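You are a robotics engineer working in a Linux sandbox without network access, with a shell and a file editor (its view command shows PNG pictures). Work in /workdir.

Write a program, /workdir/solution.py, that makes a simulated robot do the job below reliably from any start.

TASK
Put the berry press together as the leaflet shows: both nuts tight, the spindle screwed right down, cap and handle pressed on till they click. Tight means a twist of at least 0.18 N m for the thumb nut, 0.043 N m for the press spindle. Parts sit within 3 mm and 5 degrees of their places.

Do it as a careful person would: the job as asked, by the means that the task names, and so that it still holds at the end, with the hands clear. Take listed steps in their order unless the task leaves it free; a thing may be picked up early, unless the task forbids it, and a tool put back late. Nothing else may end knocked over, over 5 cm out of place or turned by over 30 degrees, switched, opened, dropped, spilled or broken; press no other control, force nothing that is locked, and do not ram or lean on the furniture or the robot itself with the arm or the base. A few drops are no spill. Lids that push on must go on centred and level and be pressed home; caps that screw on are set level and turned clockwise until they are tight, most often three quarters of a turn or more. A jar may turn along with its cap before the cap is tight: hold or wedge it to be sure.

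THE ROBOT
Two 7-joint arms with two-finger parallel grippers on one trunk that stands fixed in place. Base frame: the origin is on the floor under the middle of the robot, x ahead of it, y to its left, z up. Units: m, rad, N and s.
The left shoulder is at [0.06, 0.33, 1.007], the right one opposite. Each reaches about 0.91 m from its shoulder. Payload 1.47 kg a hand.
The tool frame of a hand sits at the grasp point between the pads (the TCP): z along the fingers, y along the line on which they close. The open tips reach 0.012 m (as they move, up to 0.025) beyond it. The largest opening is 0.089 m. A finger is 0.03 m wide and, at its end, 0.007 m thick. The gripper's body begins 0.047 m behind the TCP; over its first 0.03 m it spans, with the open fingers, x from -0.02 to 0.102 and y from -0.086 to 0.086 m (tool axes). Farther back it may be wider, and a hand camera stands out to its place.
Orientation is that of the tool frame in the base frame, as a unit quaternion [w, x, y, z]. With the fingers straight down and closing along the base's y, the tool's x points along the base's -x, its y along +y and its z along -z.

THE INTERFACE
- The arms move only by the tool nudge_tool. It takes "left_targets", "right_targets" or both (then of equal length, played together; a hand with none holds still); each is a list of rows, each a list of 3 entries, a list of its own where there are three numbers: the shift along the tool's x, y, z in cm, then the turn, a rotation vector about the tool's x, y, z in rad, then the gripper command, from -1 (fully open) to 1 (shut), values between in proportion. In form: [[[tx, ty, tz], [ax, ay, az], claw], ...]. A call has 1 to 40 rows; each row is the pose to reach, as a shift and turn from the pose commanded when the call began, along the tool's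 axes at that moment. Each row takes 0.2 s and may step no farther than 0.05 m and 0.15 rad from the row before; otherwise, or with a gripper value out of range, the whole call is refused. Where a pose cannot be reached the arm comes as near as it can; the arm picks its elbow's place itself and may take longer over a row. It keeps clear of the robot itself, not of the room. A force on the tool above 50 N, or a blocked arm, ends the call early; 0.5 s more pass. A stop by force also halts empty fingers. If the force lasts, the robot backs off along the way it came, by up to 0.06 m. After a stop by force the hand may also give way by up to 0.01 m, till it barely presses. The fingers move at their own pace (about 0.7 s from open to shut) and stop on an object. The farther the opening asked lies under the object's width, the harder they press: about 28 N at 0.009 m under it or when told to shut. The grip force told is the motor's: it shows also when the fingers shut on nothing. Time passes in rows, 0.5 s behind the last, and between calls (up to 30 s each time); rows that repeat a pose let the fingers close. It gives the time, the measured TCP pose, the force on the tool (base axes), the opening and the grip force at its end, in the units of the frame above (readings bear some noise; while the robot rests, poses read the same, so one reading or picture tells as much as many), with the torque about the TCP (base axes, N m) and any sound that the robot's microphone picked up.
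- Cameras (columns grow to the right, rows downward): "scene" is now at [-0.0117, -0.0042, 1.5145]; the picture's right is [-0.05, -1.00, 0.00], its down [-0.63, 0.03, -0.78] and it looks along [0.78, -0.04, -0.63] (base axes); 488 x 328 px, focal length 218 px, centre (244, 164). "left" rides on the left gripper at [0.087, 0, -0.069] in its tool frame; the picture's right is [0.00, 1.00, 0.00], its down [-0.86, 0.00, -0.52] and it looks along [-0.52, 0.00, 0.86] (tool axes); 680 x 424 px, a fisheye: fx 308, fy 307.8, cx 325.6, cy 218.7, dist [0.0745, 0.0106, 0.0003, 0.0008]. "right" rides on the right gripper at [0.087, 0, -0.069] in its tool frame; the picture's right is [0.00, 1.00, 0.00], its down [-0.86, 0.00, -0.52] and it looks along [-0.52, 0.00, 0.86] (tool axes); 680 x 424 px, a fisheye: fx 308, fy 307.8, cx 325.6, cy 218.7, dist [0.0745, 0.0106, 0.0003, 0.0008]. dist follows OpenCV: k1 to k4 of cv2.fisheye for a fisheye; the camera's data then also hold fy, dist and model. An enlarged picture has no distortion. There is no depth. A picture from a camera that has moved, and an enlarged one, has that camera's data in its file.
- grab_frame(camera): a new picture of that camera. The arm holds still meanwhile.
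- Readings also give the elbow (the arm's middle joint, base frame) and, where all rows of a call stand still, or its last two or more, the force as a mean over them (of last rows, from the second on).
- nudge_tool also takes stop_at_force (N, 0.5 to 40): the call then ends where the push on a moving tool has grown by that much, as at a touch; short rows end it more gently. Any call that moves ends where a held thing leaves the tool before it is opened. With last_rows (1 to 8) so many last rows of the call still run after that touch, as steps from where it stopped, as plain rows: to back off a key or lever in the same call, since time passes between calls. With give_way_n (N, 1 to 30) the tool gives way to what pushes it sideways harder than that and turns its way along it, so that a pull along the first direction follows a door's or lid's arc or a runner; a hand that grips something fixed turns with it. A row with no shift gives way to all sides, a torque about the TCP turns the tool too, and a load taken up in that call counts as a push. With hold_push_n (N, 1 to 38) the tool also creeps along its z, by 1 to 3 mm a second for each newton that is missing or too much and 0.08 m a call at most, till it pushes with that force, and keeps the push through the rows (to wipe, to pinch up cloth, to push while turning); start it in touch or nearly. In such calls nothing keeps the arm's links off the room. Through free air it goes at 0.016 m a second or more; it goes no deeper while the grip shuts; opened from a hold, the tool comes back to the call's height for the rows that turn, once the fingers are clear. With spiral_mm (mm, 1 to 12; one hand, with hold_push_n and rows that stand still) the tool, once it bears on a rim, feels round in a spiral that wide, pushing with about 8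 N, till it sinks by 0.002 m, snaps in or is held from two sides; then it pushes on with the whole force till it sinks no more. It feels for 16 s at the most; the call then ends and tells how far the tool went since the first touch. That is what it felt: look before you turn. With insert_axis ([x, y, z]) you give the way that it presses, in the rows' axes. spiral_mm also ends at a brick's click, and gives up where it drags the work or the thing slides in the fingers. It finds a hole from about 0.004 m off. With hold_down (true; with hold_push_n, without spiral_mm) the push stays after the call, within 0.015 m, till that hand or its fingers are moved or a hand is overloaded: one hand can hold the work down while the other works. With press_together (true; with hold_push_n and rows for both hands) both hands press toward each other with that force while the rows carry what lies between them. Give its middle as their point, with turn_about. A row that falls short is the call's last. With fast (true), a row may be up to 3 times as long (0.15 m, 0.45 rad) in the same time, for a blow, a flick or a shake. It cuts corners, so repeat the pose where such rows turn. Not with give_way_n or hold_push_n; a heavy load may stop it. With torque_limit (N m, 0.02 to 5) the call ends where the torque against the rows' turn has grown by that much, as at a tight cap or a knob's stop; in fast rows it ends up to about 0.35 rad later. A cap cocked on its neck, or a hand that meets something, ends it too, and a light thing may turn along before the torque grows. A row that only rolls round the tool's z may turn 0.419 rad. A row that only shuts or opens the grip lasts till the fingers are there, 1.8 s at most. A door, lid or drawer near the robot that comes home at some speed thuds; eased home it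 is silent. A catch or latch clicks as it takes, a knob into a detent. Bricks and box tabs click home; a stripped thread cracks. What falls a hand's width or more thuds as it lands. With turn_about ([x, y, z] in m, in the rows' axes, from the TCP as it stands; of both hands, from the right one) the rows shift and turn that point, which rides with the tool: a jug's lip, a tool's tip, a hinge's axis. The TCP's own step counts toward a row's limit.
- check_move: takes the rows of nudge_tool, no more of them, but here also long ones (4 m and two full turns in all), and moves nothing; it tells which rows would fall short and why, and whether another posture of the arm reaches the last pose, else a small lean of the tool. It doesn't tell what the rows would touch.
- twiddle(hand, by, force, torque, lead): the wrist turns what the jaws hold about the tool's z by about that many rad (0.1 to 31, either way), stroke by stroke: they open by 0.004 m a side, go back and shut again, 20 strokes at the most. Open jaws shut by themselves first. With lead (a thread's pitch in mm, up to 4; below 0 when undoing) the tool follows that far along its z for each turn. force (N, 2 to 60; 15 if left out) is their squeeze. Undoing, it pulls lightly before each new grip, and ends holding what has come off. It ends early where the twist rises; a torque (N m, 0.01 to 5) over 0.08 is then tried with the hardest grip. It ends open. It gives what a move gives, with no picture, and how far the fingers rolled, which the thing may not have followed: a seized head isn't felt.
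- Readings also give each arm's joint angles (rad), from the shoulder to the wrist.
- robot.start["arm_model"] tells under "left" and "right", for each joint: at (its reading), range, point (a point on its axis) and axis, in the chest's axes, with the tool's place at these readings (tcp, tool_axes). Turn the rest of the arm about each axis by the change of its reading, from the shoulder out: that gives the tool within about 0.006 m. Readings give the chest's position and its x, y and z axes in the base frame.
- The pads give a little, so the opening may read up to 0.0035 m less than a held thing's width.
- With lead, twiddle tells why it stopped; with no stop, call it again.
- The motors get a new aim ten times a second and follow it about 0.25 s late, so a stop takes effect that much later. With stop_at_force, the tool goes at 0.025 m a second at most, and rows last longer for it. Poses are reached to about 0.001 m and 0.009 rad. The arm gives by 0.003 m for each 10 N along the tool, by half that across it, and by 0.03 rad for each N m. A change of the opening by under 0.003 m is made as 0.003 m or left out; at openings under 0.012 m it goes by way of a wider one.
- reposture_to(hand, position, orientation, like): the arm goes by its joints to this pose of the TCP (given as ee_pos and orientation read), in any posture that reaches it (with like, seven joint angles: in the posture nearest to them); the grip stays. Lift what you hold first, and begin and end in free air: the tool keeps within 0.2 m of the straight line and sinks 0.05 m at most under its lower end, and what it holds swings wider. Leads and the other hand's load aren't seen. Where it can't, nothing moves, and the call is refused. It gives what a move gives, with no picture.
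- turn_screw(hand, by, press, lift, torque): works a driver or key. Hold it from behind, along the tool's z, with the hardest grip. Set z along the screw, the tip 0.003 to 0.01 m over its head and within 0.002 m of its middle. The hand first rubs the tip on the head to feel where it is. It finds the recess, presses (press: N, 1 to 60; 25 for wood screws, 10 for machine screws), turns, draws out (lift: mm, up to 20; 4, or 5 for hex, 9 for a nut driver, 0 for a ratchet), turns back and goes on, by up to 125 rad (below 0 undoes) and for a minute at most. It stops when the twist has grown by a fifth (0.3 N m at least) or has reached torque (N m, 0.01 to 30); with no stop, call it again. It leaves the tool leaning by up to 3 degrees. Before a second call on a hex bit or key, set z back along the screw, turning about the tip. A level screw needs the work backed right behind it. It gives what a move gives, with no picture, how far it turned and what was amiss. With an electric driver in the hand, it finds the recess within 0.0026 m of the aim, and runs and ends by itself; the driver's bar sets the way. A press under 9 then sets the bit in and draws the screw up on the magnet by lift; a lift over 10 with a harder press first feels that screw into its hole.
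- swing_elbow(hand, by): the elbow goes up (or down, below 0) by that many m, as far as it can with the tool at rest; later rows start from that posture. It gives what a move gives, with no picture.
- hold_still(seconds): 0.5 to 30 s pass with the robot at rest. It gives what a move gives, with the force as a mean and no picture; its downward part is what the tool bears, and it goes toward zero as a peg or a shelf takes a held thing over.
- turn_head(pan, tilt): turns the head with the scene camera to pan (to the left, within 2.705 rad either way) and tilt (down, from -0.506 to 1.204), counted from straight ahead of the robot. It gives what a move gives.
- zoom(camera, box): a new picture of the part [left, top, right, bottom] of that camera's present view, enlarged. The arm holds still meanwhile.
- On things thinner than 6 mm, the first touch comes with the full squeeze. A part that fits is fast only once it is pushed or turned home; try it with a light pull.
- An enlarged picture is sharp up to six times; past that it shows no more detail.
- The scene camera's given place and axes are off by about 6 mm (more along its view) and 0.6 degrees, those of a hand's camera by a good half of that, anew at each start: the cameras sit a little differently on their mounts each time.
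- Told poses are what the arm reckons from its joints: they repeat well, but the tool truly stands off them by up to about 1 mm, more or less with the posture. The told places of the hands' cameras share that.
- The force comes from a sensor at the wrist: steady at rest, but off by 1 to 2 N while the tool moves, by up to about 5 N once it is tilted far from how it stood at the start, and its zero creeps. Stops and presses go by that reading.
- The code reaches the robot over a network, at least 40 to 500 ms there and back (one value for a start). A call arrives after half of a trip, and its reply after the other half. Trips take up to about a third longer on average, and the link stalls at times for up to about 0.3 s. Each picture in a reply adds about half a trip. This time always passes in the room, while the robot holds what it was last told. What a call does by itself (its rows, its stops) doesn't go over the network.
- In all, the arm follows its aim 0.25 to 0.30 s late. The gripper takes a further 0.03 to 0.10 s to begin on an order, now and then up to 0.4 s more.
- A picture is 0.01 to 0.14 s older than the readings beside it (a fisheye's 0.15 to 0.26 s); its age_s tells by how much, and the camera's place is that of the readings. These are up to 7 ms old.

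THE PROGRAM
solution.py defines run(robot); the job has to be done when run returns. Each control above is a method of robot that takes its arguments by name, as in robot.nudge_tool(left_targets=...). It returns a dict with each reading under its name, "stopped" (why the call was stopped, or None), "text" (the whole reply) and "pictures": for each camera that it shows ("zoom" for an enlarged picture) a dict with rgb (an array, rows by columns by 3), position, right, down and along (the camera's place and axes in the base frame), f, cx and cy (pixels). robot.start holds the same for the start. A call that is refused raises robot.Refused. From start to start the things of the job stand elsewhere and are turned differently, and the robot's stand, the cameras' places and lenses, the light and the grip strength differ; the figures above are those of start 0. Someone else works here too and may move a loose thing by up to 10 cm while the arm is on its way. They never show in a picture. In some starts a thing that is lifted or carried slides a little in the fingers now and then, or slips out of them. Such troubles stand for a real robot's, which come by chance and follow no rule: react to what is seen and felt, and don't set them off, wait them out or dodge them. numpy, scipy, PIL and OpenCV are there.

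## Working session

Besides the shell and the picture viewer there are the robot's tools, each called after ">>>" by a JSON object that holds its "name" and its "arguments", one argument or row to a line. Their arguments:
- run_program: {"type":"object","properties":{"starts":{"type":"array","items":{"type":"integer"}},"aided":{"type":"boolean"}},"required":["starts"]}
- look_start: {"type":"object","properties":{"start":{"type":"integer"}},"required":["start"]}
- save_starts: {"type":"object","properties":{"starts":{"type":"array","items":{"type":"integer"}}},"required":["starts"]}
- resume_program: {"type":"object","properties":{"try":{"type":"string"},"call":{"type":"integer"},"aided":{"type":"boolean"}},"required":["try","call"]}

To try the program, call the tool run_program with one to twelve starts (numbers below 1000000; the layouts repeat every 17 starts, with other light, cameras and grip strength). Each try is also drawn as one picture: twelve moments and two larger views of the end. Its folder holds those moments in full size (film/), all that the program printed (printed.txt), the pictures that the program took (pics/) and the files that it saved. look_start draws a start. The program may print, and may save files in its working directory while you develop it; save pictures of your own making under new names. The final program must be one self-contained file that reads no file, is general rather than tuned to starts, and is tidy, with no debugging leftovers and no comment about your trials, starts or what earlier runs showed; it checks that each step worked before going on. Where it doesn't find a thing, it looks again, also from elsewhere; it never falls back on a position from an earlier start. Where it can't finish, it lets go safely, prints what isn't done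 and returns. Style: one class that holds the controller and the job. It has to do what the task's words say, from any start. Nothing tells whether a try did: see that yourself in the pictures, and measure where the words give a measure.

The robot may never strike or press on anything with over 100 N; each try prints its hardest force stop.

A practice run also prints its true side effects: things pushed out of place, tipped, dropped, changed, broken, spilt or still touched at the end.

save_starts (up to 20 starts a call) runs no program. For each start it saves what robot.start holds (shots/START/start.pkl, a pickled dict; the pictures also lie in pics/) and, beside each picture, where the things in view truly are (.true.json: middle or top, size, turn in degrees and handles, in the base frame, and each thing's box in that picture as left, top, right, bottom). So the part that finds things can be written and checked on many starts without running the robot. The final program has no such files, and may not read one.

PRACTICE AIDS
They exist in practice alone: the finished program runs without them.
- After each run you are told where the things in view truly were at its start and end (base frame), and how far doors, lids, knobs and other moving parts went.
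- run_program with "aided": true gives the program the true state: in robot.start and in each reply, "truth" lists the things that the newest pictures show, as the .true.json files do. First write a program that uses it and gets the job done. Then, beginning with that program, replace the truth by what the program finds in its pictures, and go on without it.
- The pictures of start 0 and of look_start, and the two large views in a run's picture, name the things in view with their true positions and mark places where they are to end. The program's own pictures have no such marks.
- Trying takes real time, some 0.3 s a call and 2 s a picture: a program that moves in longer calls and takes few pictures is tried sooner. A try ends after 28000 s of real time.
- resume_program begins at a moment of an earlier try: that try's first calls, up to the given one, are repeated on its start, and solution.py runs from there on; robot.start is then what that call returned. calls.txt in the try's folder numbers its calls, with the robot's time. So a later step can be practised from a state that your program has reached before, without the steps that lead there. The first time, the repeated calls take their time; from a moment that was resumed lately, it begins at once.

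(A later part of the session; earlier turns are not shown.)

```bash
cd /workdir; ls; ls dev tools; wc -l dev/*.py; cat dev/p1_geom.py dev/p2_parts.py
```

```text
dev
pics
runs
shots
solution.py
start0
tools
v
dev:
base0.py
e1.py
e10.py
e11.py
e2.py
e3.py
e4.py
e5.py
e6.py
e7.py
e8.py
e9.py
harness.py
p1_geom.py
p2_parts.py
p3_find.py
p4_hand.py
p5_robot.py
p6_job.py
p7_steps.py

tools:
build.py
cal16.py
cal2.py
col.py
col2.py
col3.py
det.py
dims.py
dry.py
kin0.py
lv.py
mont.py
off.py
panm.py
sl.sh
t1.py
t2.py
t3.py
t4.py
util.py
    61 dev/base0.py
    10 dev/e1.py
    34 dev/e10.py
    16 dev/e11.py
    32 dev/e2.py
    32 dev/e3.py
    37 dev/e4.py
    21 dev/e5.py
    17 dev/e6.py
     3 dev/e7.py
    42 dev/e8.py
    25 dev/e9.py
    69 dev/harness.py
   263 dev/p1_geom.py
   188 dev/p2_parts.py
   174 dev/p3_find.py
   108 dev/p4_hand.py
   349 dev/p5_robot.py
   398 dev/p6_job.py
   151 dev/p7_steps.py
  2030 total
import bisect
import functools
import itertools

import cv2
import numpy as np
from scipy import ndimage, spatial
from scipy.spatial.transform import Rotation

MM = 0.001
UP = np.array([0.0, 0.0, 1.0])
EYE = np.eye(4)


# ---------------------------------------------------------------- poses

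def pose(shift=(0, 0, 0), turn=(0, 0, 0)):
    """A 4 x 4 pose from a shift and a rotation vector."""
    T = np.eye(4)
    T[:3, :3] = cv2.Rodrigues(np.array(turn, float))[0]
    T[:3, 3] = shift
    return T


def flat(x=0.0, y=0.0, z=0.0, yaw=0.0):
    return pose((x, y, z), (0, 0, yaw))


def inv(T):
    out = np.eye(4)
    out[:3, :3] = T[:3, :3].T
    out[:3, 3] = -T[:3, :3].T @ T[:3, 3]
    return out


def apply(T, points):
    return np.asarray(points, float) @ T[:3, :3].T + T[:3, 3]


def moved(T, shift=(0, 0, 0), turn=(0, 0, 0)):
    """T shifted, and turned about its own origin, along the outer axes."""
    out = pose(turn=turn) @ T
    out[:3, 3] = T[:3, 3] + shift
    return out


def turn_of(T):
    return Rotation.from_matrix(T[:3, :3]).as_rotvec()


def yaw_of(T):
    return float(np.arctan2(T[1, 0] - T[0, 1], T[0, 0] + T[1, 1]))


def norm(v):
    return float(np.linalg.norm(v))


def unit(v):
    v = np.asarray(v, float)
    return v / np.maximum(np.linalg.norm(v, axis=-1, keepdims=True), 1e-12)


def heading(angle):
    return np.array([np.cos(angle), np.sin(angle), 0.0])


def wrap(angle, period=2 * np.pi):
    return (angle + period / 2) % period - period / 2


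def swing(a, b):
    """The least rotation vector that takes direction a to direction b."""
    axis = np.cross(a, b)
    return unit(axis) * np.arctan2(norm(axis), np.dot(a, b))


# ---------------------------------------------------------------- shapes
# A model is a list of solids (for hiding and clearance) and of edge samples (for fitting).
# Their sizes are given in mm. An edge sample is a point, its tangent, and the direction
# toward the darker side where that is known.

def at(x=0.0, y=0.0, z=0.0, degrees=0.0):
    return flat(x * MM, y * MM, z * MM, np.radians(degrees))


def slab(half_x, half_y, z0, z1, place=EYE, paint=None):
    return dict(T=place @ at(z=(z0 + z1) / 2), half=np.array([half_x, half_y, (z1 - z0) / 2]) * MM, paint=paint)


def tube(radius, z0, z1, bore=0.0, place=EYE, paint=None):
    return dict(slab(radius, radius, z0, z1, place, paint), radius=radius * MM, bore=bore * MM)


def samples(points, tangents, dark, place):
    R = place[:3, :3].T
    return np.hstack([apply(place, points * MM), unit(tangents) @ R, dark @ R])


def ring(radius, z, place=EYE, dark=0, count=40, arc=(0, 360)):
    """A circle; dark is 1 where it is darker outside and -1 where it is darker inside."""
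    a = np.radians(arc[0] + (arc[1] - arc[0]) * (np.arange(count) + 0.5) / count)
    out = np.c_[np.cos(a), np.sin(a), 0 * a]
    return samples(out * radius + UP * z, np.cross(UP, out), out * dark, place)


def line(a, b, place=EYE, dark=(0, 0, 0), count=8):
    a, b = np.array(a, float), np.array(b, float)
    share = (np.arange(count)[:, None] + 1.0) / (count + 1)
    return samples(a + share * (b - a), np.tile(b - a, (count, 1)), np.tile(dark, (count, 1)), place)


def limb(radius, z0, z1, place=EYE, dark=0, count=6):
    """The two sides of a cylinder, which shift with the viewpoint: axis point, axis, radius, dark."""
    axis = line((0, 0, z0), (0, 0, z1), place, count=count)[:, :6]
    return np.vstack([np.c_[axis, np.full(count, side * radius * MM), np.full(count, dark)] for side in (1, -1)])


def box_edges(half_x, half_y, z0, z1, place=EYE, count=8):
    corners = [(half_x, half_y), (-half_x, half_y), (-half_x, -half_y), (half_x, -half_y)]
    edges = []
    for a, b in zip(corners, corners[1:] + corners[:1]):
        edges += [line((*a, z0), (*b, z0), place, count=count), line((*a, z1), (*b, z1), place, count=count),
                  line((*a, z0), (*a, z1), place, count=count)]
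    return edges


def model(solids, edges, limbs=()):
    return dict(solids=list(solids), edges=np.vstack([np.zeros((0, 9)), *edges]),
                limbs=np.vstack([np.zeros((0, 8)), *limbs]))


def placed(solids, T):
    return [dict(solid, T=T @ solid["T"]) for solid in solids]


def span_in_circle(start, way, radius):
    a = np.maximum((way[:, :2] ** 2).sum(1), 1e-14)
    b = (start[:, :2] * way[:, :2]).sum(1)
    square = b * b - a * ((start[:, :2] ** 2).sum(1) - radius ** 2)
    root = np.sqrt(np.maximum(square, 0))
    return np.where(square > 0, (-b - root) / a, np.inf), np.where(square > 0, (-b + root) / a, -np.inf)


def hidden(points, eye, solids, shrink=0.25 * MM):
    """Which points the solids hide from the eye."""
    out = np.zeros(len(points), bool)
    for solid in solids:
        back = inv(solid["T"])
        start = apply(back, points)
        way = apply(back, eye) - start
        way[np.abs(way) < 1e-9] = 1e-9
        half = solid["half"] - shrink
        low, high = (-half - start) / way, (half - start) / way
        enter = np.maximum(np.minimum(low, high).max(1), 0)
        leave = np.minimum(np.maximum(low, high).min(1), 1)
        through = enter < leave
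        if "radius" in solid and through.any():
            a, b = span_in_circle(start, way, solid["radius"] - shrink)
            enter, leave = np.maximum(enter, a), np.minimum(leave, b)
            through = enter < leave
            if solid["bore"]:
                a, b = span_in_circle(start, way, solid["bore"] + shrink)
                through &= (a > enter) | (b < leave)
        out |= through
    return out


def distance(points, solids):
    """How far each point is from the nearest solid."""
    out = np.full(len(points), np.inf)
    for solid in solids:
        p = apply(inv(solid["T"]), points)
        d = np.abs(p) - solid["half"]
        if "radius" in solid:
            r = np.hypot(p[:, 0], p[:, 1])
            d = np.c_[np.maximum(r - solid["radius"], solid["bore"] - r if solid["bore"] else -1.0), d[:, 2]]
        out = np.minimum(out, np.linalg.norm(np.maximum(d, 0), axis=1) + np.minimum(d.max(1), 0))
    return out


# ---------------------------------------------------------------- fitting models to pictures
# A view is a picture without distortion: rgb, its blurred copy, f, centre and the camera's pose T.

def project(view, points):
    """Pixels of points that are given in the camera's frame."""
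    return points[..., :2] / np.maximum(points[..., 2:], 1e-3) * view["f"] + view["centre"]


def all_edges(shape, eye):
    """The edge samples of a model, with the cylinders' sides as the eye (in the model's frame) sees them."""
    centre, axis, radius, dark = np.split(shape["limbs"], [3, 6, 7], axis=1)
    toward = eye - centre
    toward -= axis * (toward * axis).sum(1, keepdims=True)
    sine = np.clip(np.abs(radius) / np.maximum(np.linalg.norm(toward, axis=1, keepdims=True), 1e-6), 0, 1)
    out = unit(toward) * sine + np.cross(axis, unit(toward)) * np.sign(radius) * np.sqrt(1 - sine ** 2)
    return np.vstack([shape["edges"], np.hstack([centre + out * np.abs(radius), axis, out * dark])])


def outline(shape, seen_as, view, covers=(), border=4):
    """The visible edge samples of a model at the pose seen_as; covers are solids in the camera's frame."""
    eye = inv(seen_as)[:3, 3]
    edges = all_edges(shape, eye)
    points = apply(seen_as, edges[:, :3])
    pixels = project(view, points)
    along = project(view, points + 1e-4 * edges[:, 3:6] @ seen_as[:3, :3].T) - pixels
    normals = unit(along)[:, ::-1] * [1, -1]
    darker = ((project(view, points + 1e-4 * edges[:, 6:] @ seen_as[:3, :3].T) - pixels) * normals).sum(1)
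    keep = (points[:, 2] > 0.02) & (pixels > border).all(1) & (pixels < np.array(view["rgb"].shape[1::-1]) - border).all(1)
    keep[keep] = ~hidden(edges[keep, :3], eye, shape["solids"]) & ~hidden(points[keep], np.zeros(3), covers, -0.6 * MM)
    normals[darker < 0] *= -1
    return dict(index=np.flatnonzero(keep), points=edges[keep, :3], pixels=pixels[keep], normals=normals[keep],
                signed=np.abs(darker[keep]) > 1e-6, scale=view["f"] / points[keep, 2])


def edge_strength(slope, signed):
    """0 to 1 from the colour's slope toward the normal; a signed edge has to get darker that way."""
    size = np.linalg.norm(slope, axis=-1) * np.where(signed, slope.sum(-1) < 0, 1)
    return size ** 2 / (size ** 2 + 30.0), size


def find_edges(view, seen, window):
    """For each sample, the offset along its normal to the best edge within window pixels, and its strength."""
    steps = np.arange(-np.ceil(window) - 2, np.ceil(window) + 2.1, 0.5, dtype=np.float32)
    where = (seen["pixels"][:, None] + steps[None, :, None] * seen["normals"][:, None]).astype(np.float32)
    colours = cv2.remap(view["soft"], where[..., 0], where[..., 1], cv2.INTER_LINEAR, borderMode=cv2.BORDER_REPLICATE)
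    strength, size = edge_strength((colours[:, 4:] - colours[:, :-4]) / 2, seen["signed"][:, None])
    steps = steps[3:-3]
    left, middle, right = size[:, :-2], size[:, 1:-1], size[:, 2:]
    score = np.sqrt(middle) * strength[:, 1:-1] * (middle >= left) * (middle > right) * np.exp(-(steps / window) ** 2)
    rows, best = np.arange(len(score)), score.argmax(1)
    left, middle, right = left[rows, best], middle[rows, best], right[rows, best]
    fine = 0.25 * (right - left) / np.maximum(2 * middle - left - right, 1e-6)
    return steps[best] + np.clip(fine, -0.25, 0.25), strength[rows, best + 1] * (score[rows, best] > 0)


def align(shape, views, seen_as, spread, reach=1.5 * MM, covers=None):
    """Fits the numbers x of seen_as(x, view), each about 0 +- its spread, so that the model lies on the edges.

    Gives x and the share of the visible outline that then lies on an edge."""
    spread = np.asarray(spread, float)
    x, support = np.zeros(len(spread)), 0.0
    for share in (1, 1, 0.6, 0.4, 0.25, 0.15, 0.1, 0.1):
        normal, pull, hits, count = np.diag(spread ** -2), -x * spread ** -2, 0.0, 0
        for view in views:
            T = seen_as(x, view)
            seen = outline(shape, T, view, covers(view) if covers else ())
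            if len(seen["index"]) < 4:
                continue
            scale = np.median(seen["scale"])
            tight = max(1.5, 0.3 * MM * scale)
            window = max(tight, min(reach * share * scale, 30))
            offset, strength = find_edges(view, seen, window)
            slopes = np.array([((project(view, apply(seen_as(x + step, view), seen["points"])) - seen["pixels"])
                                * seen["normals"]).sum(1) for step in np.eye(len(x)) * 1e-5]).T / 1e-5
            weight = strength / (1 + (offset / (0.5 * window)) ** 2) / window ** 2
            normal += slopes.T @ (slopes * weight[:, None])
            pull += slopes.T @ (offset * weight)
            hits += (strength * (np.abs(offset) < tight)).sum()
            count += len(offset)
        x = x + np.linalg.solve(normal, pull)
        support = hits / max(count, 20)
    return x, support


# ---------------------------------------------------------------- the parts
# Each part stands on z = 0 of its own frame, the way up that it has in the finished press.

POST, SPOUT, SLOT = 100.7, 100.0, 54.8
FLOOR, SHOULDER, STUD = 72.5, 189.4, 221.4
SLOTS = [at(degrees=22.5 + 45 * k) @ at(SLOT, 0, 51.7) for k in range(8)]
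RACK_SLOTS = [at(x, y, 5.6) for x in (-30.1, 30.1) for y in (-78.15, -26.05, 26.05, 78.15)]


def pan_model():
    solids = [tube(88.9, 50, 68.5, 84.8, paint="red"), tube(85, 40, 54, paint="red"), tube(64, 54, 70, paint="red"),
              tube(15.9, 38, 58.4, 12.8, at(0, -SPOUT), paint="red")]
    edges = [ring(88.9, 68.5, arc=(-78, 258), count=90), ring(84.8, 68.5, arc=(-78, 258), dark=-1, count=90),
             ring(15.9, 58.4, at(0, -SPOUT), arc=(150, 390)), ring(12.8, 58.4, at(0, -SPOUT), dark=-1)]
    limbs = []
    for k in range(8):
        edges += [line((5, side, FLOOR), (39, side, FLOOR), at(degrees=45 * k), dark=(0, -side, 0)) for side in (1, -1)]
        wall = at(degrees=22.5 + 45 * k)
        edges += [line((64.3, -24, FLOOR - 0.3), (64.3, 24, FLOOR - 0.3), wall, dark=(1, 0, 0)),
                  line((49.1, -16, FLOOR), (49.1, 16, FLOOR), wall, dark=(1, 0, 0))]
    for post in at(POST), at(-POST):
        solids += [tube(8, 70, SHOULDER, 0, post, paint="steel"), tube(4, SHOULDER, STUD, 0, post, paint="steel"),
                   slab(13, 12, 48, 68, post, paint="red")]
        edges += [ring(8, SHOULDER, post, dark=1, count=24), ring(3, STUD, post, count=16)]
        limbs += [limb(3.9, 192, 220, post, count=10), limb(8, 80, 185, post, count=10)]
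    solids += [slab(20, 8.5, 0, 40, at(degrees=45 + 90 * k) @ at(87)) for k in range(4)]
    return model(solids, edges, limbs)


def leaflet_model():
    board = pose(turn=(0, np.radians(30), 0))
    corners = [(0, -212, 0), (0, 212, 0), (0, 212, 302), (0, -212, 302)]
    return model([slab(2, 212, 0, 302, board @ at(2), paint="paper"), slab(95, 210, 0, 3, at(105))],
                 [line(corners[k - 1], corners[k], board, count=30) for k in range(4)])


def rack_model():
    return model([slab(50.2, 107.6, 0, 27, paint="walnut")], box_edges(50.2, 107.6, 0, 27, count=14))


def block_model():
    return model([slab(30, 30, 0, 34, paint="walnut")], box_edges(30, 30, 0, 34) + [ring(7.1, 34, dark=-1, count=24)])


def sieve_model():
    solids = [tube(11, 0, 12.7, paint="steel"), tube(3, 12.7, 28.4, paint="steel"), tube(8, 28.4, 38.9, paint="black"),
              tube(6, 38.9, 41, paint="black")]
    return model(solids, [ring(11, 0), ring(11, 12.7), ring(8, 28.4), ring(8, 38.9), ring(6, 41, count=24)],
                 [limb(11, 0, 12.7), limb(3, 12.7, 28.4), limb(8, 28.4, 38.9, dark=-1)])


def stave_model():
    return model([slab(5, 17, 0, 95, paint="oak")], box_edges(5, 17, 0, 95))


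def hoop_model():
    solids = [tube(68.5, 0, 14, 62.5, paint="steel"), tube(66.6, 14, 17, 50.8, paint="steel"),
              tube(55.5, 17, 23, 51.3, paint="steel"), tube(56.6, 23, 29, 52.6, paint="steel")]
    return model(solids, [ring(70.1, 0, count=50), ring(66.6, 17, count=80), ring(56.8, 29, count=80), ring(53, 29, count=80)])


def ram_model():
    return model([tube(47.9, 0, 16.5, paint="oak"), tube(16.2, 16.5, 99.5, paint="oak")],
                 [ring(47.9, 1.5, count=60), ring(47.9, 16.5, count=60), ring(16.2, 16.5), ring(16.2, 99.2), ring(14.8, 101)],
                 [limb(47.9, 2, 16.5, count=4), limb(16.2, 16.5, 99, count=16)])


def cap_model():
    return model([tube(19.55, 0, 11.75, paint="brass")], [ring(19.55, 0), ring(19.55, 11.75)], [limb(19.55, 0, 11.75)])


def yoke_model():
    solids = [slab(32, 11.8, 0, 18.6, at(side * 52), paint="red") for side in (1, -1)] + [tube(20, 0, 24.4, paint="red")]
    edges = [ring(20, 24.4), ring(20, 0), ring(6.4, 26, dark=-1, count=30)]
    for end in at(degrees=0), at(degrees=180):
        solids += [tube(13.8, 0, 19.5, 0, end @ at(100.5), paint="red")]
        edges += [ring(13.8, z, end @ at(100.5), arc=(-115, 115), count=24) for z in (0, 19.5)]
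        edges += [ring(4.55, 19.5, end @ at(100.5), dark=-1, count=24)]
        edges += [line((20, y, z), (88, y, z), end, count=14) for y in (11.8, -11.8) for z in (0, 18.6)]
    return model(solids, edges)


def nut_model():
    a = np.radians(np.arange(0, 360, 6))
    rim = np.c_[np.cos(a), np.sin(a), 0 * a] * (14.25 + 0.71 * np.cos(6 * a))[:, None]
    along = np.roll(rim, -1, 0) - np.roll(rim, 1, 0)
    edges = [samples(rim + UP * z, along, -unit(rim), EYE) for z in (6, 16.2)]
    return model([tube(13.6, 6, 16.2, paint="black"), tube(8.8, 0, 6, paint="black")],
                 edges + [ring(4.1, 17, count=16), ring(8.8, 0, count=16)], [limb(14.4, 6, 16.2, dark=-1, count=4)])


def spindle_model():
    solids = [tube(5.5, 0, 48.1, paint="steel"), tube(12.5, 48.1, 62.1, paint="steel"), tube(4.8, 62.1, 72.1, paint="steel")]
    return model(solids, [ring(12.5, 48.1), ring(12.5, 62.1), ring(3.8, 72.1, count=16), ring(4.5, 0, count=16)],
                 [limb(5.6, 2, 46, count=20), limb(12.5, 48.1, 62.1), limb(4.8, 62.1, 71)])


def handle_model():
    solids = [tube(12, 0, 14.6, paint="black"), tube(9.1, 14.6, 17.5, paint="black")]
    edges, limbs = [ring(12, 0, dark=-1), ring(12, 14.6), ring(9.1, 17.5, count=24)], [limb(12, 0, 14.6, dark=-1)]
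    for end in at(degrees=0), at(degrees=180):
        bar, knob = end @ pose((0, 0, 9.5 * MM), (0, np.pi / 2, 0)), end @ at(55)
        solids += [tube(4.2, 12, 47, 0, bar, paint="steel"), tube(8.9, 5.8, 13.5, 0, knob, paint="black"),
                   tube(5, 1, 18, 0, knob, paint="black")]
        edges += [ring(8.9, z, knob, dark=-1, count=24) for z in (5.8, 13.5)]
        limbs += [limb(4.2, 13, 46, bar, count=10), limb(8.9, 5.8, 13.5, knob, dark=-1, count=3)]
    return model(solids, edges, limbs)


def joined(*members):
    """One model from pairs of a model and its place."""
    def shifted(rows, T, directions):
        return np.hstack([apply(T, rows[:, :3]), *(rows[:, k:k + 3] @ T[:3, :3].T for k in directions),
                          rows[:, directions[-1] + 3:]])

    return model([solid for shape, T in members for solid in placed(shape["solids"], T)],
                 [shifted(shape["edges"], T, (3, 6)) for shape, T in members],
                 [shifted(shape["limbs"], T, (3,)) for shape, T in members])


MODELS = dict(pan=pan_model(), leaflet=leaflet_model(), rack=rack_model(), block=block_model(), sieve=sieve_model(),
              stave=stave_model(), hoop=hoop_model(), ram=ram_model(), cap=cap_model(), yoke=yoke_model(),
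              nut=nut_model(), spindle=spindle_model(), handle=handle_model())
MODELS["bowl"] = model(MODELS["pan"]["solids"][:3], [ring(88.9, 68.5, count=90), ring(84.8, 68.5, dark=-1, count=90)])
MODELS["spout"] = model([tube(15.9, 38, 58.4, 0, at(0, -SPOUT - 3), paint="red")], [])
MODELS["full rack"] = joined((MODELS["rack"], EYE), *((MODELS["stave"], slot) for slot in RACK_SLOTS))


def tipped(about_y, about_z=0.0):
    return pose(turn=(0, np.radians(about_y), 0)) @ at(degrees=about_z)


# The ways in which a thing can lie on the table, the usual one first, each with the turn (degrees) after
# which it looks the same again; 0 where every turn does.
ON_SIDE, UPSIDE_DOWN = pose(turn=(np.pi / 2, 0, 0)), tipped(180)
RESTS = {"rack": [(EYE, 180)], "full rack": [(EYE, 180)], "block": [(EYE, 90)],
         "sieve": [(EYE, 0), (tipped(96.5), 360)],
         "stave": [(tipped(90), 180), (tipped(90, 90), 180), (EYE, 180)],
         "hoop": [(EYE, 0), (UPSIDE_DOWN, 0)],
         "ram": [(EYE, 0), (tipped(110.5), 360)],
         "cap": [(EYE, 0)],
         "yoke": [(EYE, 180), (UPSIDE_DOWN, 180), (ON_SIDE, 360)],
         "nut": [(EYE, 60), (UPSIDE_DOWN, 60), (tipped(90, 30), 360)],
         "spindle": [(tipped(81.6), 360)],
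         "handle": [(EYE, 180), (UPSIDE_DOWN, 180), (ON_SIDE, 360)]}

# For each part of the press: what it goes into or onto, its seats there, and how far (mm) it is lowered to them.
SEATS = dict(sieve=("pan", [at(0, -SPOUT, 44)], 15),
             stave=("pan", SLOTS, 21),
             hoop=("pan", [at(z=133.5)], 14),
             ram=("pan", [at(z=FLOOR)], 91),
             cap=("ram", [at(z=94.5)], 7),
             yoke=("pan", [at(z=190)], 32),
             nut=("pan", [at(POST, 0, 220), at(-POST, 0, 220)], 3),
             spindle=("yoke", [at(z=22)], 4),
             handle=("yoke", [at(z=53)], 8))
STANDS = dict(stave=("rack", RACK_SLOTS, 22), spindle=("block", [at(z=4)], 30))
STAVES, NUTS = [f"stave {number}" for number in range(1, 9)], ["nut 1", "nut 2"]

# Screws: the thread's lead (mm), the twist to tighten with (N m), and the height (mm) in the pan when tight.
THREADS = dict(nut=(1.25, 0.27, 210), spindle=(4, 0.08, 178))


def kind_of(name):
    return name.rstrip(" 0123456789")


def turned(T, period, step=15):
    """The poses that look like T, for a thing that repeats after period degrees about its own z."""
    return np.array([T @ at(degrees=degrees) for degrees in range(0, 360, period or step)])


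SYMMETRY = dict(sieve=0, stave=180, hoop=0, ram=0, cap=0, yoke=180, nut=60, spindle=0, handle=180)

# Where the fingers may take a part: the spot (they close along its y), its width there, and how deep (mm beyond the
# TCP) the spot lies between the pads. A part is fitted by its first spot, with the fingers leaning by up to LEANS degrees.
HOLDS = dict(sieve=[(at(z=33.6), 16, 19), (at(z=6.5), 22, 18)],
             stave=[(at(z=87, degrees=90), 10, 15), (at(z=78), 34, 12)],
             hoop=[(at(0, 53.2, 26) @ pose(turn=(-0.18, 0, 0)), 5.6, 19)],
             ram=[(at(z=88), 32.6, 12), (at(z=45), 32.6, 12)],
             cap=[(at(z=6), 39.1, 19.3)],
             yoke=[(at(z=12), 40, 14.5), (at(42, 0, 10), 23.6, 16), (at(68, 0, 10), 23.6, 16)],
             nut=[(at(z=11), 28, 17.5)],
             spindle=[(at(z=55), 25, 18), (at(z=30), 11.5, 18), (at(z=36) @ ON_SIDE, 72.1, 12)],
             handle=[(at(z=8), 24, 18.5)])
LEANS = dict(sieve=20, stave=20, ram=20, yoke=20)
```

```bash
cd /workdir; cat dev/p3_find.py dev/p4_hand.py
```

```text
# ---------------------------------------------------------------- finding things by their colours

def skin(solids, spacing):
    """Points on the outer faces of solids: position, normal and the number of the solid."""
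    def steps(half):
        return np.linspace(-half, half, int(np.ceil(2 * half / spacing)) + 1)

    def circle(radius, z, outward, upward):
        out = np.array([heading(a) for a in np.linspace(0, 2 * np.pi, int(6.3 * radius / spacing) + 4, endpoint=False)])
        return np.hstack([out * radius + UP * z, out * outward + UP * upward])

    found = []
    for number, solid in enumerate(solids):
        half, faces = solid["half"], []
        if "radius" in solid:
            outer, inner = solid["radius"], solid["bore"]
            faces += [circle(outer, z, 1, 0) for z in steps(half[2])]
            faces += [circle((outer + inner) / 2 + r, side * half[2], 0, side)
                      for r in steps((outer - inner) / 2) for side in (1, -1)]
        else:
            for axis, side in itertools.product(range(3), (1, -1)):
                grid = np.array(list(itertools.product(*[[side * half[k]] if k == axis else steps(half[k]) for k in range(3)])))
                faces.append(np.hstack([grid, np.tile(side * EYE[axis, :3], (len(grid), 1))]))
        faces = np.vstack(faces)
        found.append(np.c_[apply(solid["T"], faces[:, :3]), faces[:, 3:] @ solid["T"][:3, :3].T, np.full(len(faces), number)])
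    found = np.vstack(found)
    return found[distance(found[:, :3] + 0.5 * MM * found[:, 3:6], solids) > 0.2 * MM]


def lowest(solid):
    down, half = np.abs(solid["T"][2, :3]), solid["half"]
    return solid["T"][2, 3] - (np.hypot(*down[:2]) * half[0] + down[2] * half[2] if "radius" in solid else down @ half)


def resting(kind, T, height):
    """T raised or lowered until the thing touches a level top at that height."""
    return moved(T, UP * (height - min(lowest(solid) for solid in placed(MODELS[kind]["solids"], T))))


@functools.cache
def surface(kind):
    solids = MODELS[kind]["solids"]
    size = max(norm(solid["T"][:3, 3]) + norm(solid["half"]) for solid in solids)
    points = skin(solids, float(np.clip(size / 25, 2.5 * MM, 10 * MM)))
    return points[np.random.default_rng(0).permutation(len(points))]


# Ranges of the three tones, each counted from the table's.
GREY = 0.34
PAINTS = dict(table=((-0.15, 0.12), (-0.3, 0.3), (-1.5, 9)), red=((0.68, 9), (0.4, 9), (-9, 9)),
              walnut=((0.26, 0.62), (0.32, 1.0), (-3, -0.2)), oak=((0.04, 0.32), (0.2, 1.3), (-1.8, 9)),
              brass=((-1.2, -0.08), (0.45, 9), (-1.5, 9)), steel=((0.12, 0.56), (-0.35, 0.21), (-1.1, 9)),
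              black=((0.11, 0.56), (-0.35, 0.25), (-9, -0.5)), paper=((0.2, 0.52), (-0.2, 0.32), (-0.45, 9)))


def tones(view):
    """Each pixel's lack of green, its warmth and its brightness, on log scales."""
    red, green, blue = np.moveaxis(np.log(view["soft"] + 8), -1, 0)
    return np.stack([red + blue - 2 * green, red - blue, green], -1)


def table_tone(views):
    """The median tone of what is green in the middle of these pictures."""
    every = np.vstack([tones(view)[200:560:4, ::4].reshape(-1, 3) for view in views])
    green = (every[:, 0] < -0.25) & (every[:, 0] + every[:, 1] < 0.06) & (every[:, 2] > 3.8)
    if not green.any():
        raise RuntimeError("the table was not seen")
    return np.median(every[green], axis=0)


def paint_maps(view, table):
    """How well each pixel fits each paint, from 0 to 1; the sheen that greys the table in places is taken out."""
    tone = tones(view) - table
    bare = (np.abs(tone[..., :2]) < [0.08, 0.15]).all(-1)
    if bare.mean() > 0.1:
        tone[..., 2] -= np.median(tone[bare, 2])
    green = ((np.abs(tone - [0.06, 0, 0]) < [0.17, 0.3, 0.8]).all(-1) + 1e-3).astype(np.float32)
    sheen = np.divide(*(cv2.GaussianBlur(image, (0, 0), 0.08 * view["f"]) for image in (tone[..., 0].clip(-0.1, 0.23) * green, green)))
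    tone[..., 0] -= sheen * np.clip((GREY - tone[..., 0]) / (GREY - sheen), 0, 1)
    maps = {}
    for paint, ranges in PAINTS.items():
        low, high = np.array(ranges, np.float32).T
        maps[paint] = np.clip(0.5 + np.minimum(tone - low, high - tone) / [0.08, 0.1, 0.3], 0, 1).min(-1).astype(np.float32)
    return maps


def in_sight(view, solid):
    centre, size = solid["T"][:3, 3], norm(solid["half"])
    if centre[2] < size + 0.01:
        return centre[2] > -size and norm(centre) < 3 * size + 0.05
    half = np.array(view["rgb"].shape[1::-1]) / 2
    return (np.abs(project(view, centre) - half) < half + 2 * size * view["f"] / (centre[2] - size)).all()


def blank(view, solids):
    """Marks the pixels that solids (in the camera's frame) explain."""
    for solid in solids:
        if "radius" in solid:
            corners = [heading(a) * solid["radius"] + UP * z * solid["half"][2] for a in np.arange(16) * np.pi / 8 for z in (1, -1)]
        else:
            corners = np.array(list(itertools.product((1, -1), repeat=3))) * solid["half"]
        corners = apply(solid["T"], corners)
        if corners[:, 2].max() > 0.03:
            hull = cv2.convexHull(np.clip(project(view, corners), -2e4, 2e4).astype(np.int32))
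            cv2.fillConvexPoly(view["free"], hull, 0)
            cv2.polylines(view["free"], [hull], True, 0, 4)


@functools.cache
def template(kind, eye):
    """What the eye (in the thing's frame) sees: points on the thing, their paints, and points just beside it."""
    solids, points, eye = MODELS[kind]["solids"], surface(kind)[:1200], np.array(eye)
    paints = np.array([solid["paint"] or "" for solid in solids])[points[:, 6].astype(int)]
    facing = (points[:, 3:6] * unit(eye - points[:, :3])).sum(1)
    front = np.flatnonzero((facing > 0.4) & (paints != ""))[:150]
    front = front[~hidden(points[front, :3], eye, solids)]
    beside = points[:, :3] + 5 * MM * unit(points[:, 3:6] - 0.9 * facing[:, None] * unit(eye - points[:, :3]))
    beside = beside[~hidden(2 * beside - eye, eye, solids, -2.5 * MM)][:70]
    return points[front, :3] - 0.7 * MM * points[front, 3:6], paints[front], beside


def likeness(kind, view, T, shifts=np.zeros((1, 3))):
    """How well the colours fit the thing at T plus each shift, from 0 to 1."""
    seen_as = inv(view["T"]) @ T
    inside, paints, beside = template(kind, tuple(np.round(inv(seen_as)[:3, 3] / 0.06) * 0.06))
    if not len(inside) or not len(beside):
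        return np.zeros(len(shifts))

    def read(points, image):
        where = project(view, apply(seen_as, points)[None] + (shifts @ view["T"][:3, :3])[:, None]).astype(np.float32)
        free = cv2.remap(view["free"], where, None, cv2.INTER_NEAREST)
        return (cv2.remap(image, where, None, cv2.INTER_LINEAR) * free + 0.4 * (1 - free)).mean(1)

    names, counts = np.unique(paints, return_counts=True)
    weights = np.sqrt(counts) / np.sqrt(counts).sum()
    body = sum(weight * read(inside[paints == name], view["maps"][name]) for name, weight in zip(names, weights))
    other = sum(weight * read(beside, view["maps"][name]) for name, weight in zip(names, weights))
    return body * (0.7 * (1 - other) + 0.3 * read(beside, view["maps"]["table"]))


def guesses(kind, rest, period, view, table):
    """Likely poses of a thing that lies on the table that way, the best first."""
    rest = resting(kind, rest, table)
    points = apply(rest, surface(kind)[:, :3])
    middle = (points.max(0) + points.min(0)) / 2
    rest, size = moved(rest, -middle * [1, 1, 0]), np.linalg.norm((points - middle)[:, :2], axis=1).max()
    step = max(2.5 * MM, size / 12)
    spots = np.mgrid[0.25:1.15:step, -0.85:0.85:step].reshape(2, -1).T
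    seen = apply(inv(view["T"]), np.c_[spots, np.full(len(spots), middle[2])])
    pixels = project(view, seen).astype(int)
    keep = (pixels >= 0).all(1) & (pixels < view["free"].shape[::-1]).all(1)
    if not keep.any():
        return []
    spots, pixels, window = spots[keep], pixels[keep], int(2 * size * view["f"] / np.median(seen[keep, 2])) + 1

    def share(image, width):
        return cv2.blur(image, (width, width))[pixels[:, 1], pixels[:, 0]]

    keep = share(np.maximum(view["maps"]["table"], 1 - view["free"]), 2 * window) > 0.25
    painted = [(view["maps"][paint] > 0.7) * view["free"] for paint in {s["paint"] for s in MODELS[kind]["solids"]} - {None}]
    for image in painted:
        keep &= share(image, window) > 0.004
    spots = spots[keep & (share(np.max(painted, axis=0), window // 3 + 1 if kind != "hoop" else window) > 0.08)]
    tile = max(2 * size, 0.08)
    cells, found = np.round(spots / tile) * tile, []
    for cell in np.unique(cells, axis=0):
        shifts = np.pad(spots[(cells == cell).all(1)] - cell, ((0, 0), (0, 1)))
        for yaw in np.radians(np.linspace(0, period, int(np.radians(period) * size / (2 * step)) + 1, endpoint=False)):
            T = flat(*cell, 0, yaw) @ rest
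            scores = likeness(kind, view, T, shifts)
            found.append((scores.max(), moved(T, shifts[scores.argmax()])))
    return sorted(found, key=lambda guess: -guess[0])


# ---------------------------------------------------------------- the hand and the arm

SHOULDERS = dict(left=np.array([0.06, 0.33, 1.007]), right=np.array([0.06, -0.33, 1.007]))
UPPER_ARM, FOREARM, WRIST_BACK, WRIST_ASIDE = 0.2977, 0.3512, 0.2467, 0.076
WIDEST, ROOM = 0.0888, 0.009
DOWN = pose(turn=(np.pi, 0, 0))
MOUNT = pose((0.0866, 0, -0.0692), (0, -0.5436, 0)) @ flat(yaw=np.pi / 2)


def upright(position, yaw, lean=(0, 0)):
    """A tool pose with the fingers down; they lean toward the level vector lean, by its length."""
    return moved(flat(*position, yaw) @ DOWN, turn=(lean[1], -lean[0], 0))


def bearing(hand, point):
    return np.arctan2(point[1] - SHOULDERS[hand][1], point[0] - SHOULDERS[hand][0])


def coordinates(hand, T, roll=0.0):
    """Position, yaw and lean of a tool pose; the yaw is counted as the wrist would get there."""
    turn = swing(-UP, T[:3, 2])
    yaw = yaw_of(pose(turn=-turn) @ T @ DOWN)
    middle = bearing(hand, T[:3, 3]) + roll
    return np.array([*T[:3, 3], middle + wrap(yaw - middle), -turn[1], turn[0]])


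def fingertip(opening):
    """How far the fingers reach beyond the TCP."""
    return np.interp(opening, [0, 0.022, 0.045, 0.067, 0.089], [0.0245, 0.025, 0.0237, 0.0196, 0.0122])


def finger_solids(opening):
    gap, tip = opening / 2 / MM, fingertip(opening) / MM
    sections = [(gap, gap + 7.2, tip - 18, tip), (gap, gap + 12, tip - 40, tip - 18),
                (gap + 2, gap + 18, tip - 52, tip - 36), (gap + 8, gap + 32, -52, tip - 50), (0, gap + 43, -80, -47)]
    return [slab(15, (outer - inner) / 2, z0, z1, at(0, side * (inner + outer) / 2))
            for inner, outer, z0, z1 in sections for side in (1, -1)] + [slab(21, 52, -77, -47)]


HAND_BODY = [slab(36, 54, -150, -72), slab(12, 17, -125, -75, at(-42)), slab(25, 25, -105, -50, at(87)),
             slab(25, 15, -135, -90, at(55)), tube(56, -300, -150)]


def wrist_point(hand, T):
    flange = T[:3, 3] - WRIST_BACK * T[:3, 2]
    inward = SHOULDERS[hand] - flange
    return flange + WRIST_ASIDE * unit(inward - T[:3, 2] * (inward @ T[:3, 2]))


def stretch(hand, T):
    """The distance from shoulder to wrist as a share of the arm's length."""
    return norm(wrist_point(hand, T) - SHOULDERS[hand]) / (UPPER_ARM + FOREARM)


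def forearm_solid(hand, T):
    """The forearm in the base frame, for an elbow that is about halfway up."""
    wrist = wrist_point(hand, T)
    length = min(norm(wrist - SHOULDERS[hand]), UPPER_ARM + FOREARM)
    way = unit(SHOULDERS[hand] - wrist)
    bend = np.arccos(np.clip((length ** 2 + FOREARM ** 2 - UPPER_ARM ** 2) / (2 * length * FOREARM), -1, 1))
    return tube(55, -60, FOREARM / MM, 0, pose(wrist, swing(UP, unit(way + 0.5 * np.tan(bend) * unit(UP - way * way[2])))))


def backed(T, length):
    """The tool drawn back along its fingers."""
    return moved(T, -length * T[:3, 2])


def drawn_in(hand, T, most=0.975):
    """The pose moved toward the shoulder, on the level, until the arm reaches it."""
    for _ in range(60):
        if stretch(hand, T) <= most:
            break
        T = moved(T, -0.005 * heading(bearing(hand, T[:3, 3])))
    return T


def strain(hand, poses, opening, table, rise=0.04):
    """How awkward each of a stack of tool poses, and rising from it, is for the arm; infinite where it won't do."""
    place, across, along = poses[:, :3, 3], poses[:, :3, 0], poses[:, :3, 2]
    lean = np.arccos(np.clip(-along[:, 2], -1, 1))
    inward = SHOULDERS[hand] - place + WRIST_BACK * along
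    outward = -unit(inward - along * (inward * along).sum(1, keepdims=True))
    level = unit((place - SHOULDERS[hand]) * [1, 1, 0])
    ahead = level + (along - UP) * (level * along).sum(1, keepdims=True) / np.minimum(along[:, 2:] - 1, -0.1)
    roll = np.arccos(np.clip((across * ahead).sum(1), -1, 1))
    reach = np.max([np.linalg.norm(inward + WRIST_ASIDE * outward - UP * z, axis=1) for z in (0, rise)], axis=0)
    reach /= UPPER_ARM + FOREARM
    camera = place[:, 2] + 0.112 * across[:, 2] - 0.05 * along[:, 2]
    tips = place[:, 2] + fingertip(opening) * along[:, 2] - np.abs(poses[:, 2, :2]) @ [0.015, opening / 2 + 0.007]
    able = (lean < 1.1) & (roll < 2.8) & (reach < 0.988) & (camera > table + 0.012) & (tips > table + 0.7 * MM)
    return np.where(able, lean + 0.08 * roll ** 2 + 8 * np.maximum(reach - 0.93, 0), np.inf)


@functools.cache
def grips(kind, final):
    """Grips on a part: the tool's pose in the part's frame, the width held, and a cost."""
    found = []
    for number, (spot, width, depth) in enumerate(HOLDS[kind][:1] if final else HOLDS[kind]):
        most = LEANS.get(kind, 0) if final else 180
        offsets = [(0, depth)] if final else [(0, depth), (0, 19), (6, 16), (-6, 16), (10, 18.5), (-10, 18.5)]
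        for degrees, side, (aside, deep) in itertools.product(range(-most, most + 1, 10), (0, 180), offsets):
            found.append((spot @ tipped(degrees, side) @ DOWN @ at(-aside, 0, -deep), width * MM,
                          0.5 * number + 0.02 * abs(aside) + 0.02 * (deep - depth) + 0.02 * abs(degrees) * final))
    return [(grip, width, cost) for grip, width, cost in found
            if distance(apply(inv(grip), surface(kind)[:, :3]), finger_solids(width + ROOM) + HAND_BODY).min() > 0.5 * MM]
```

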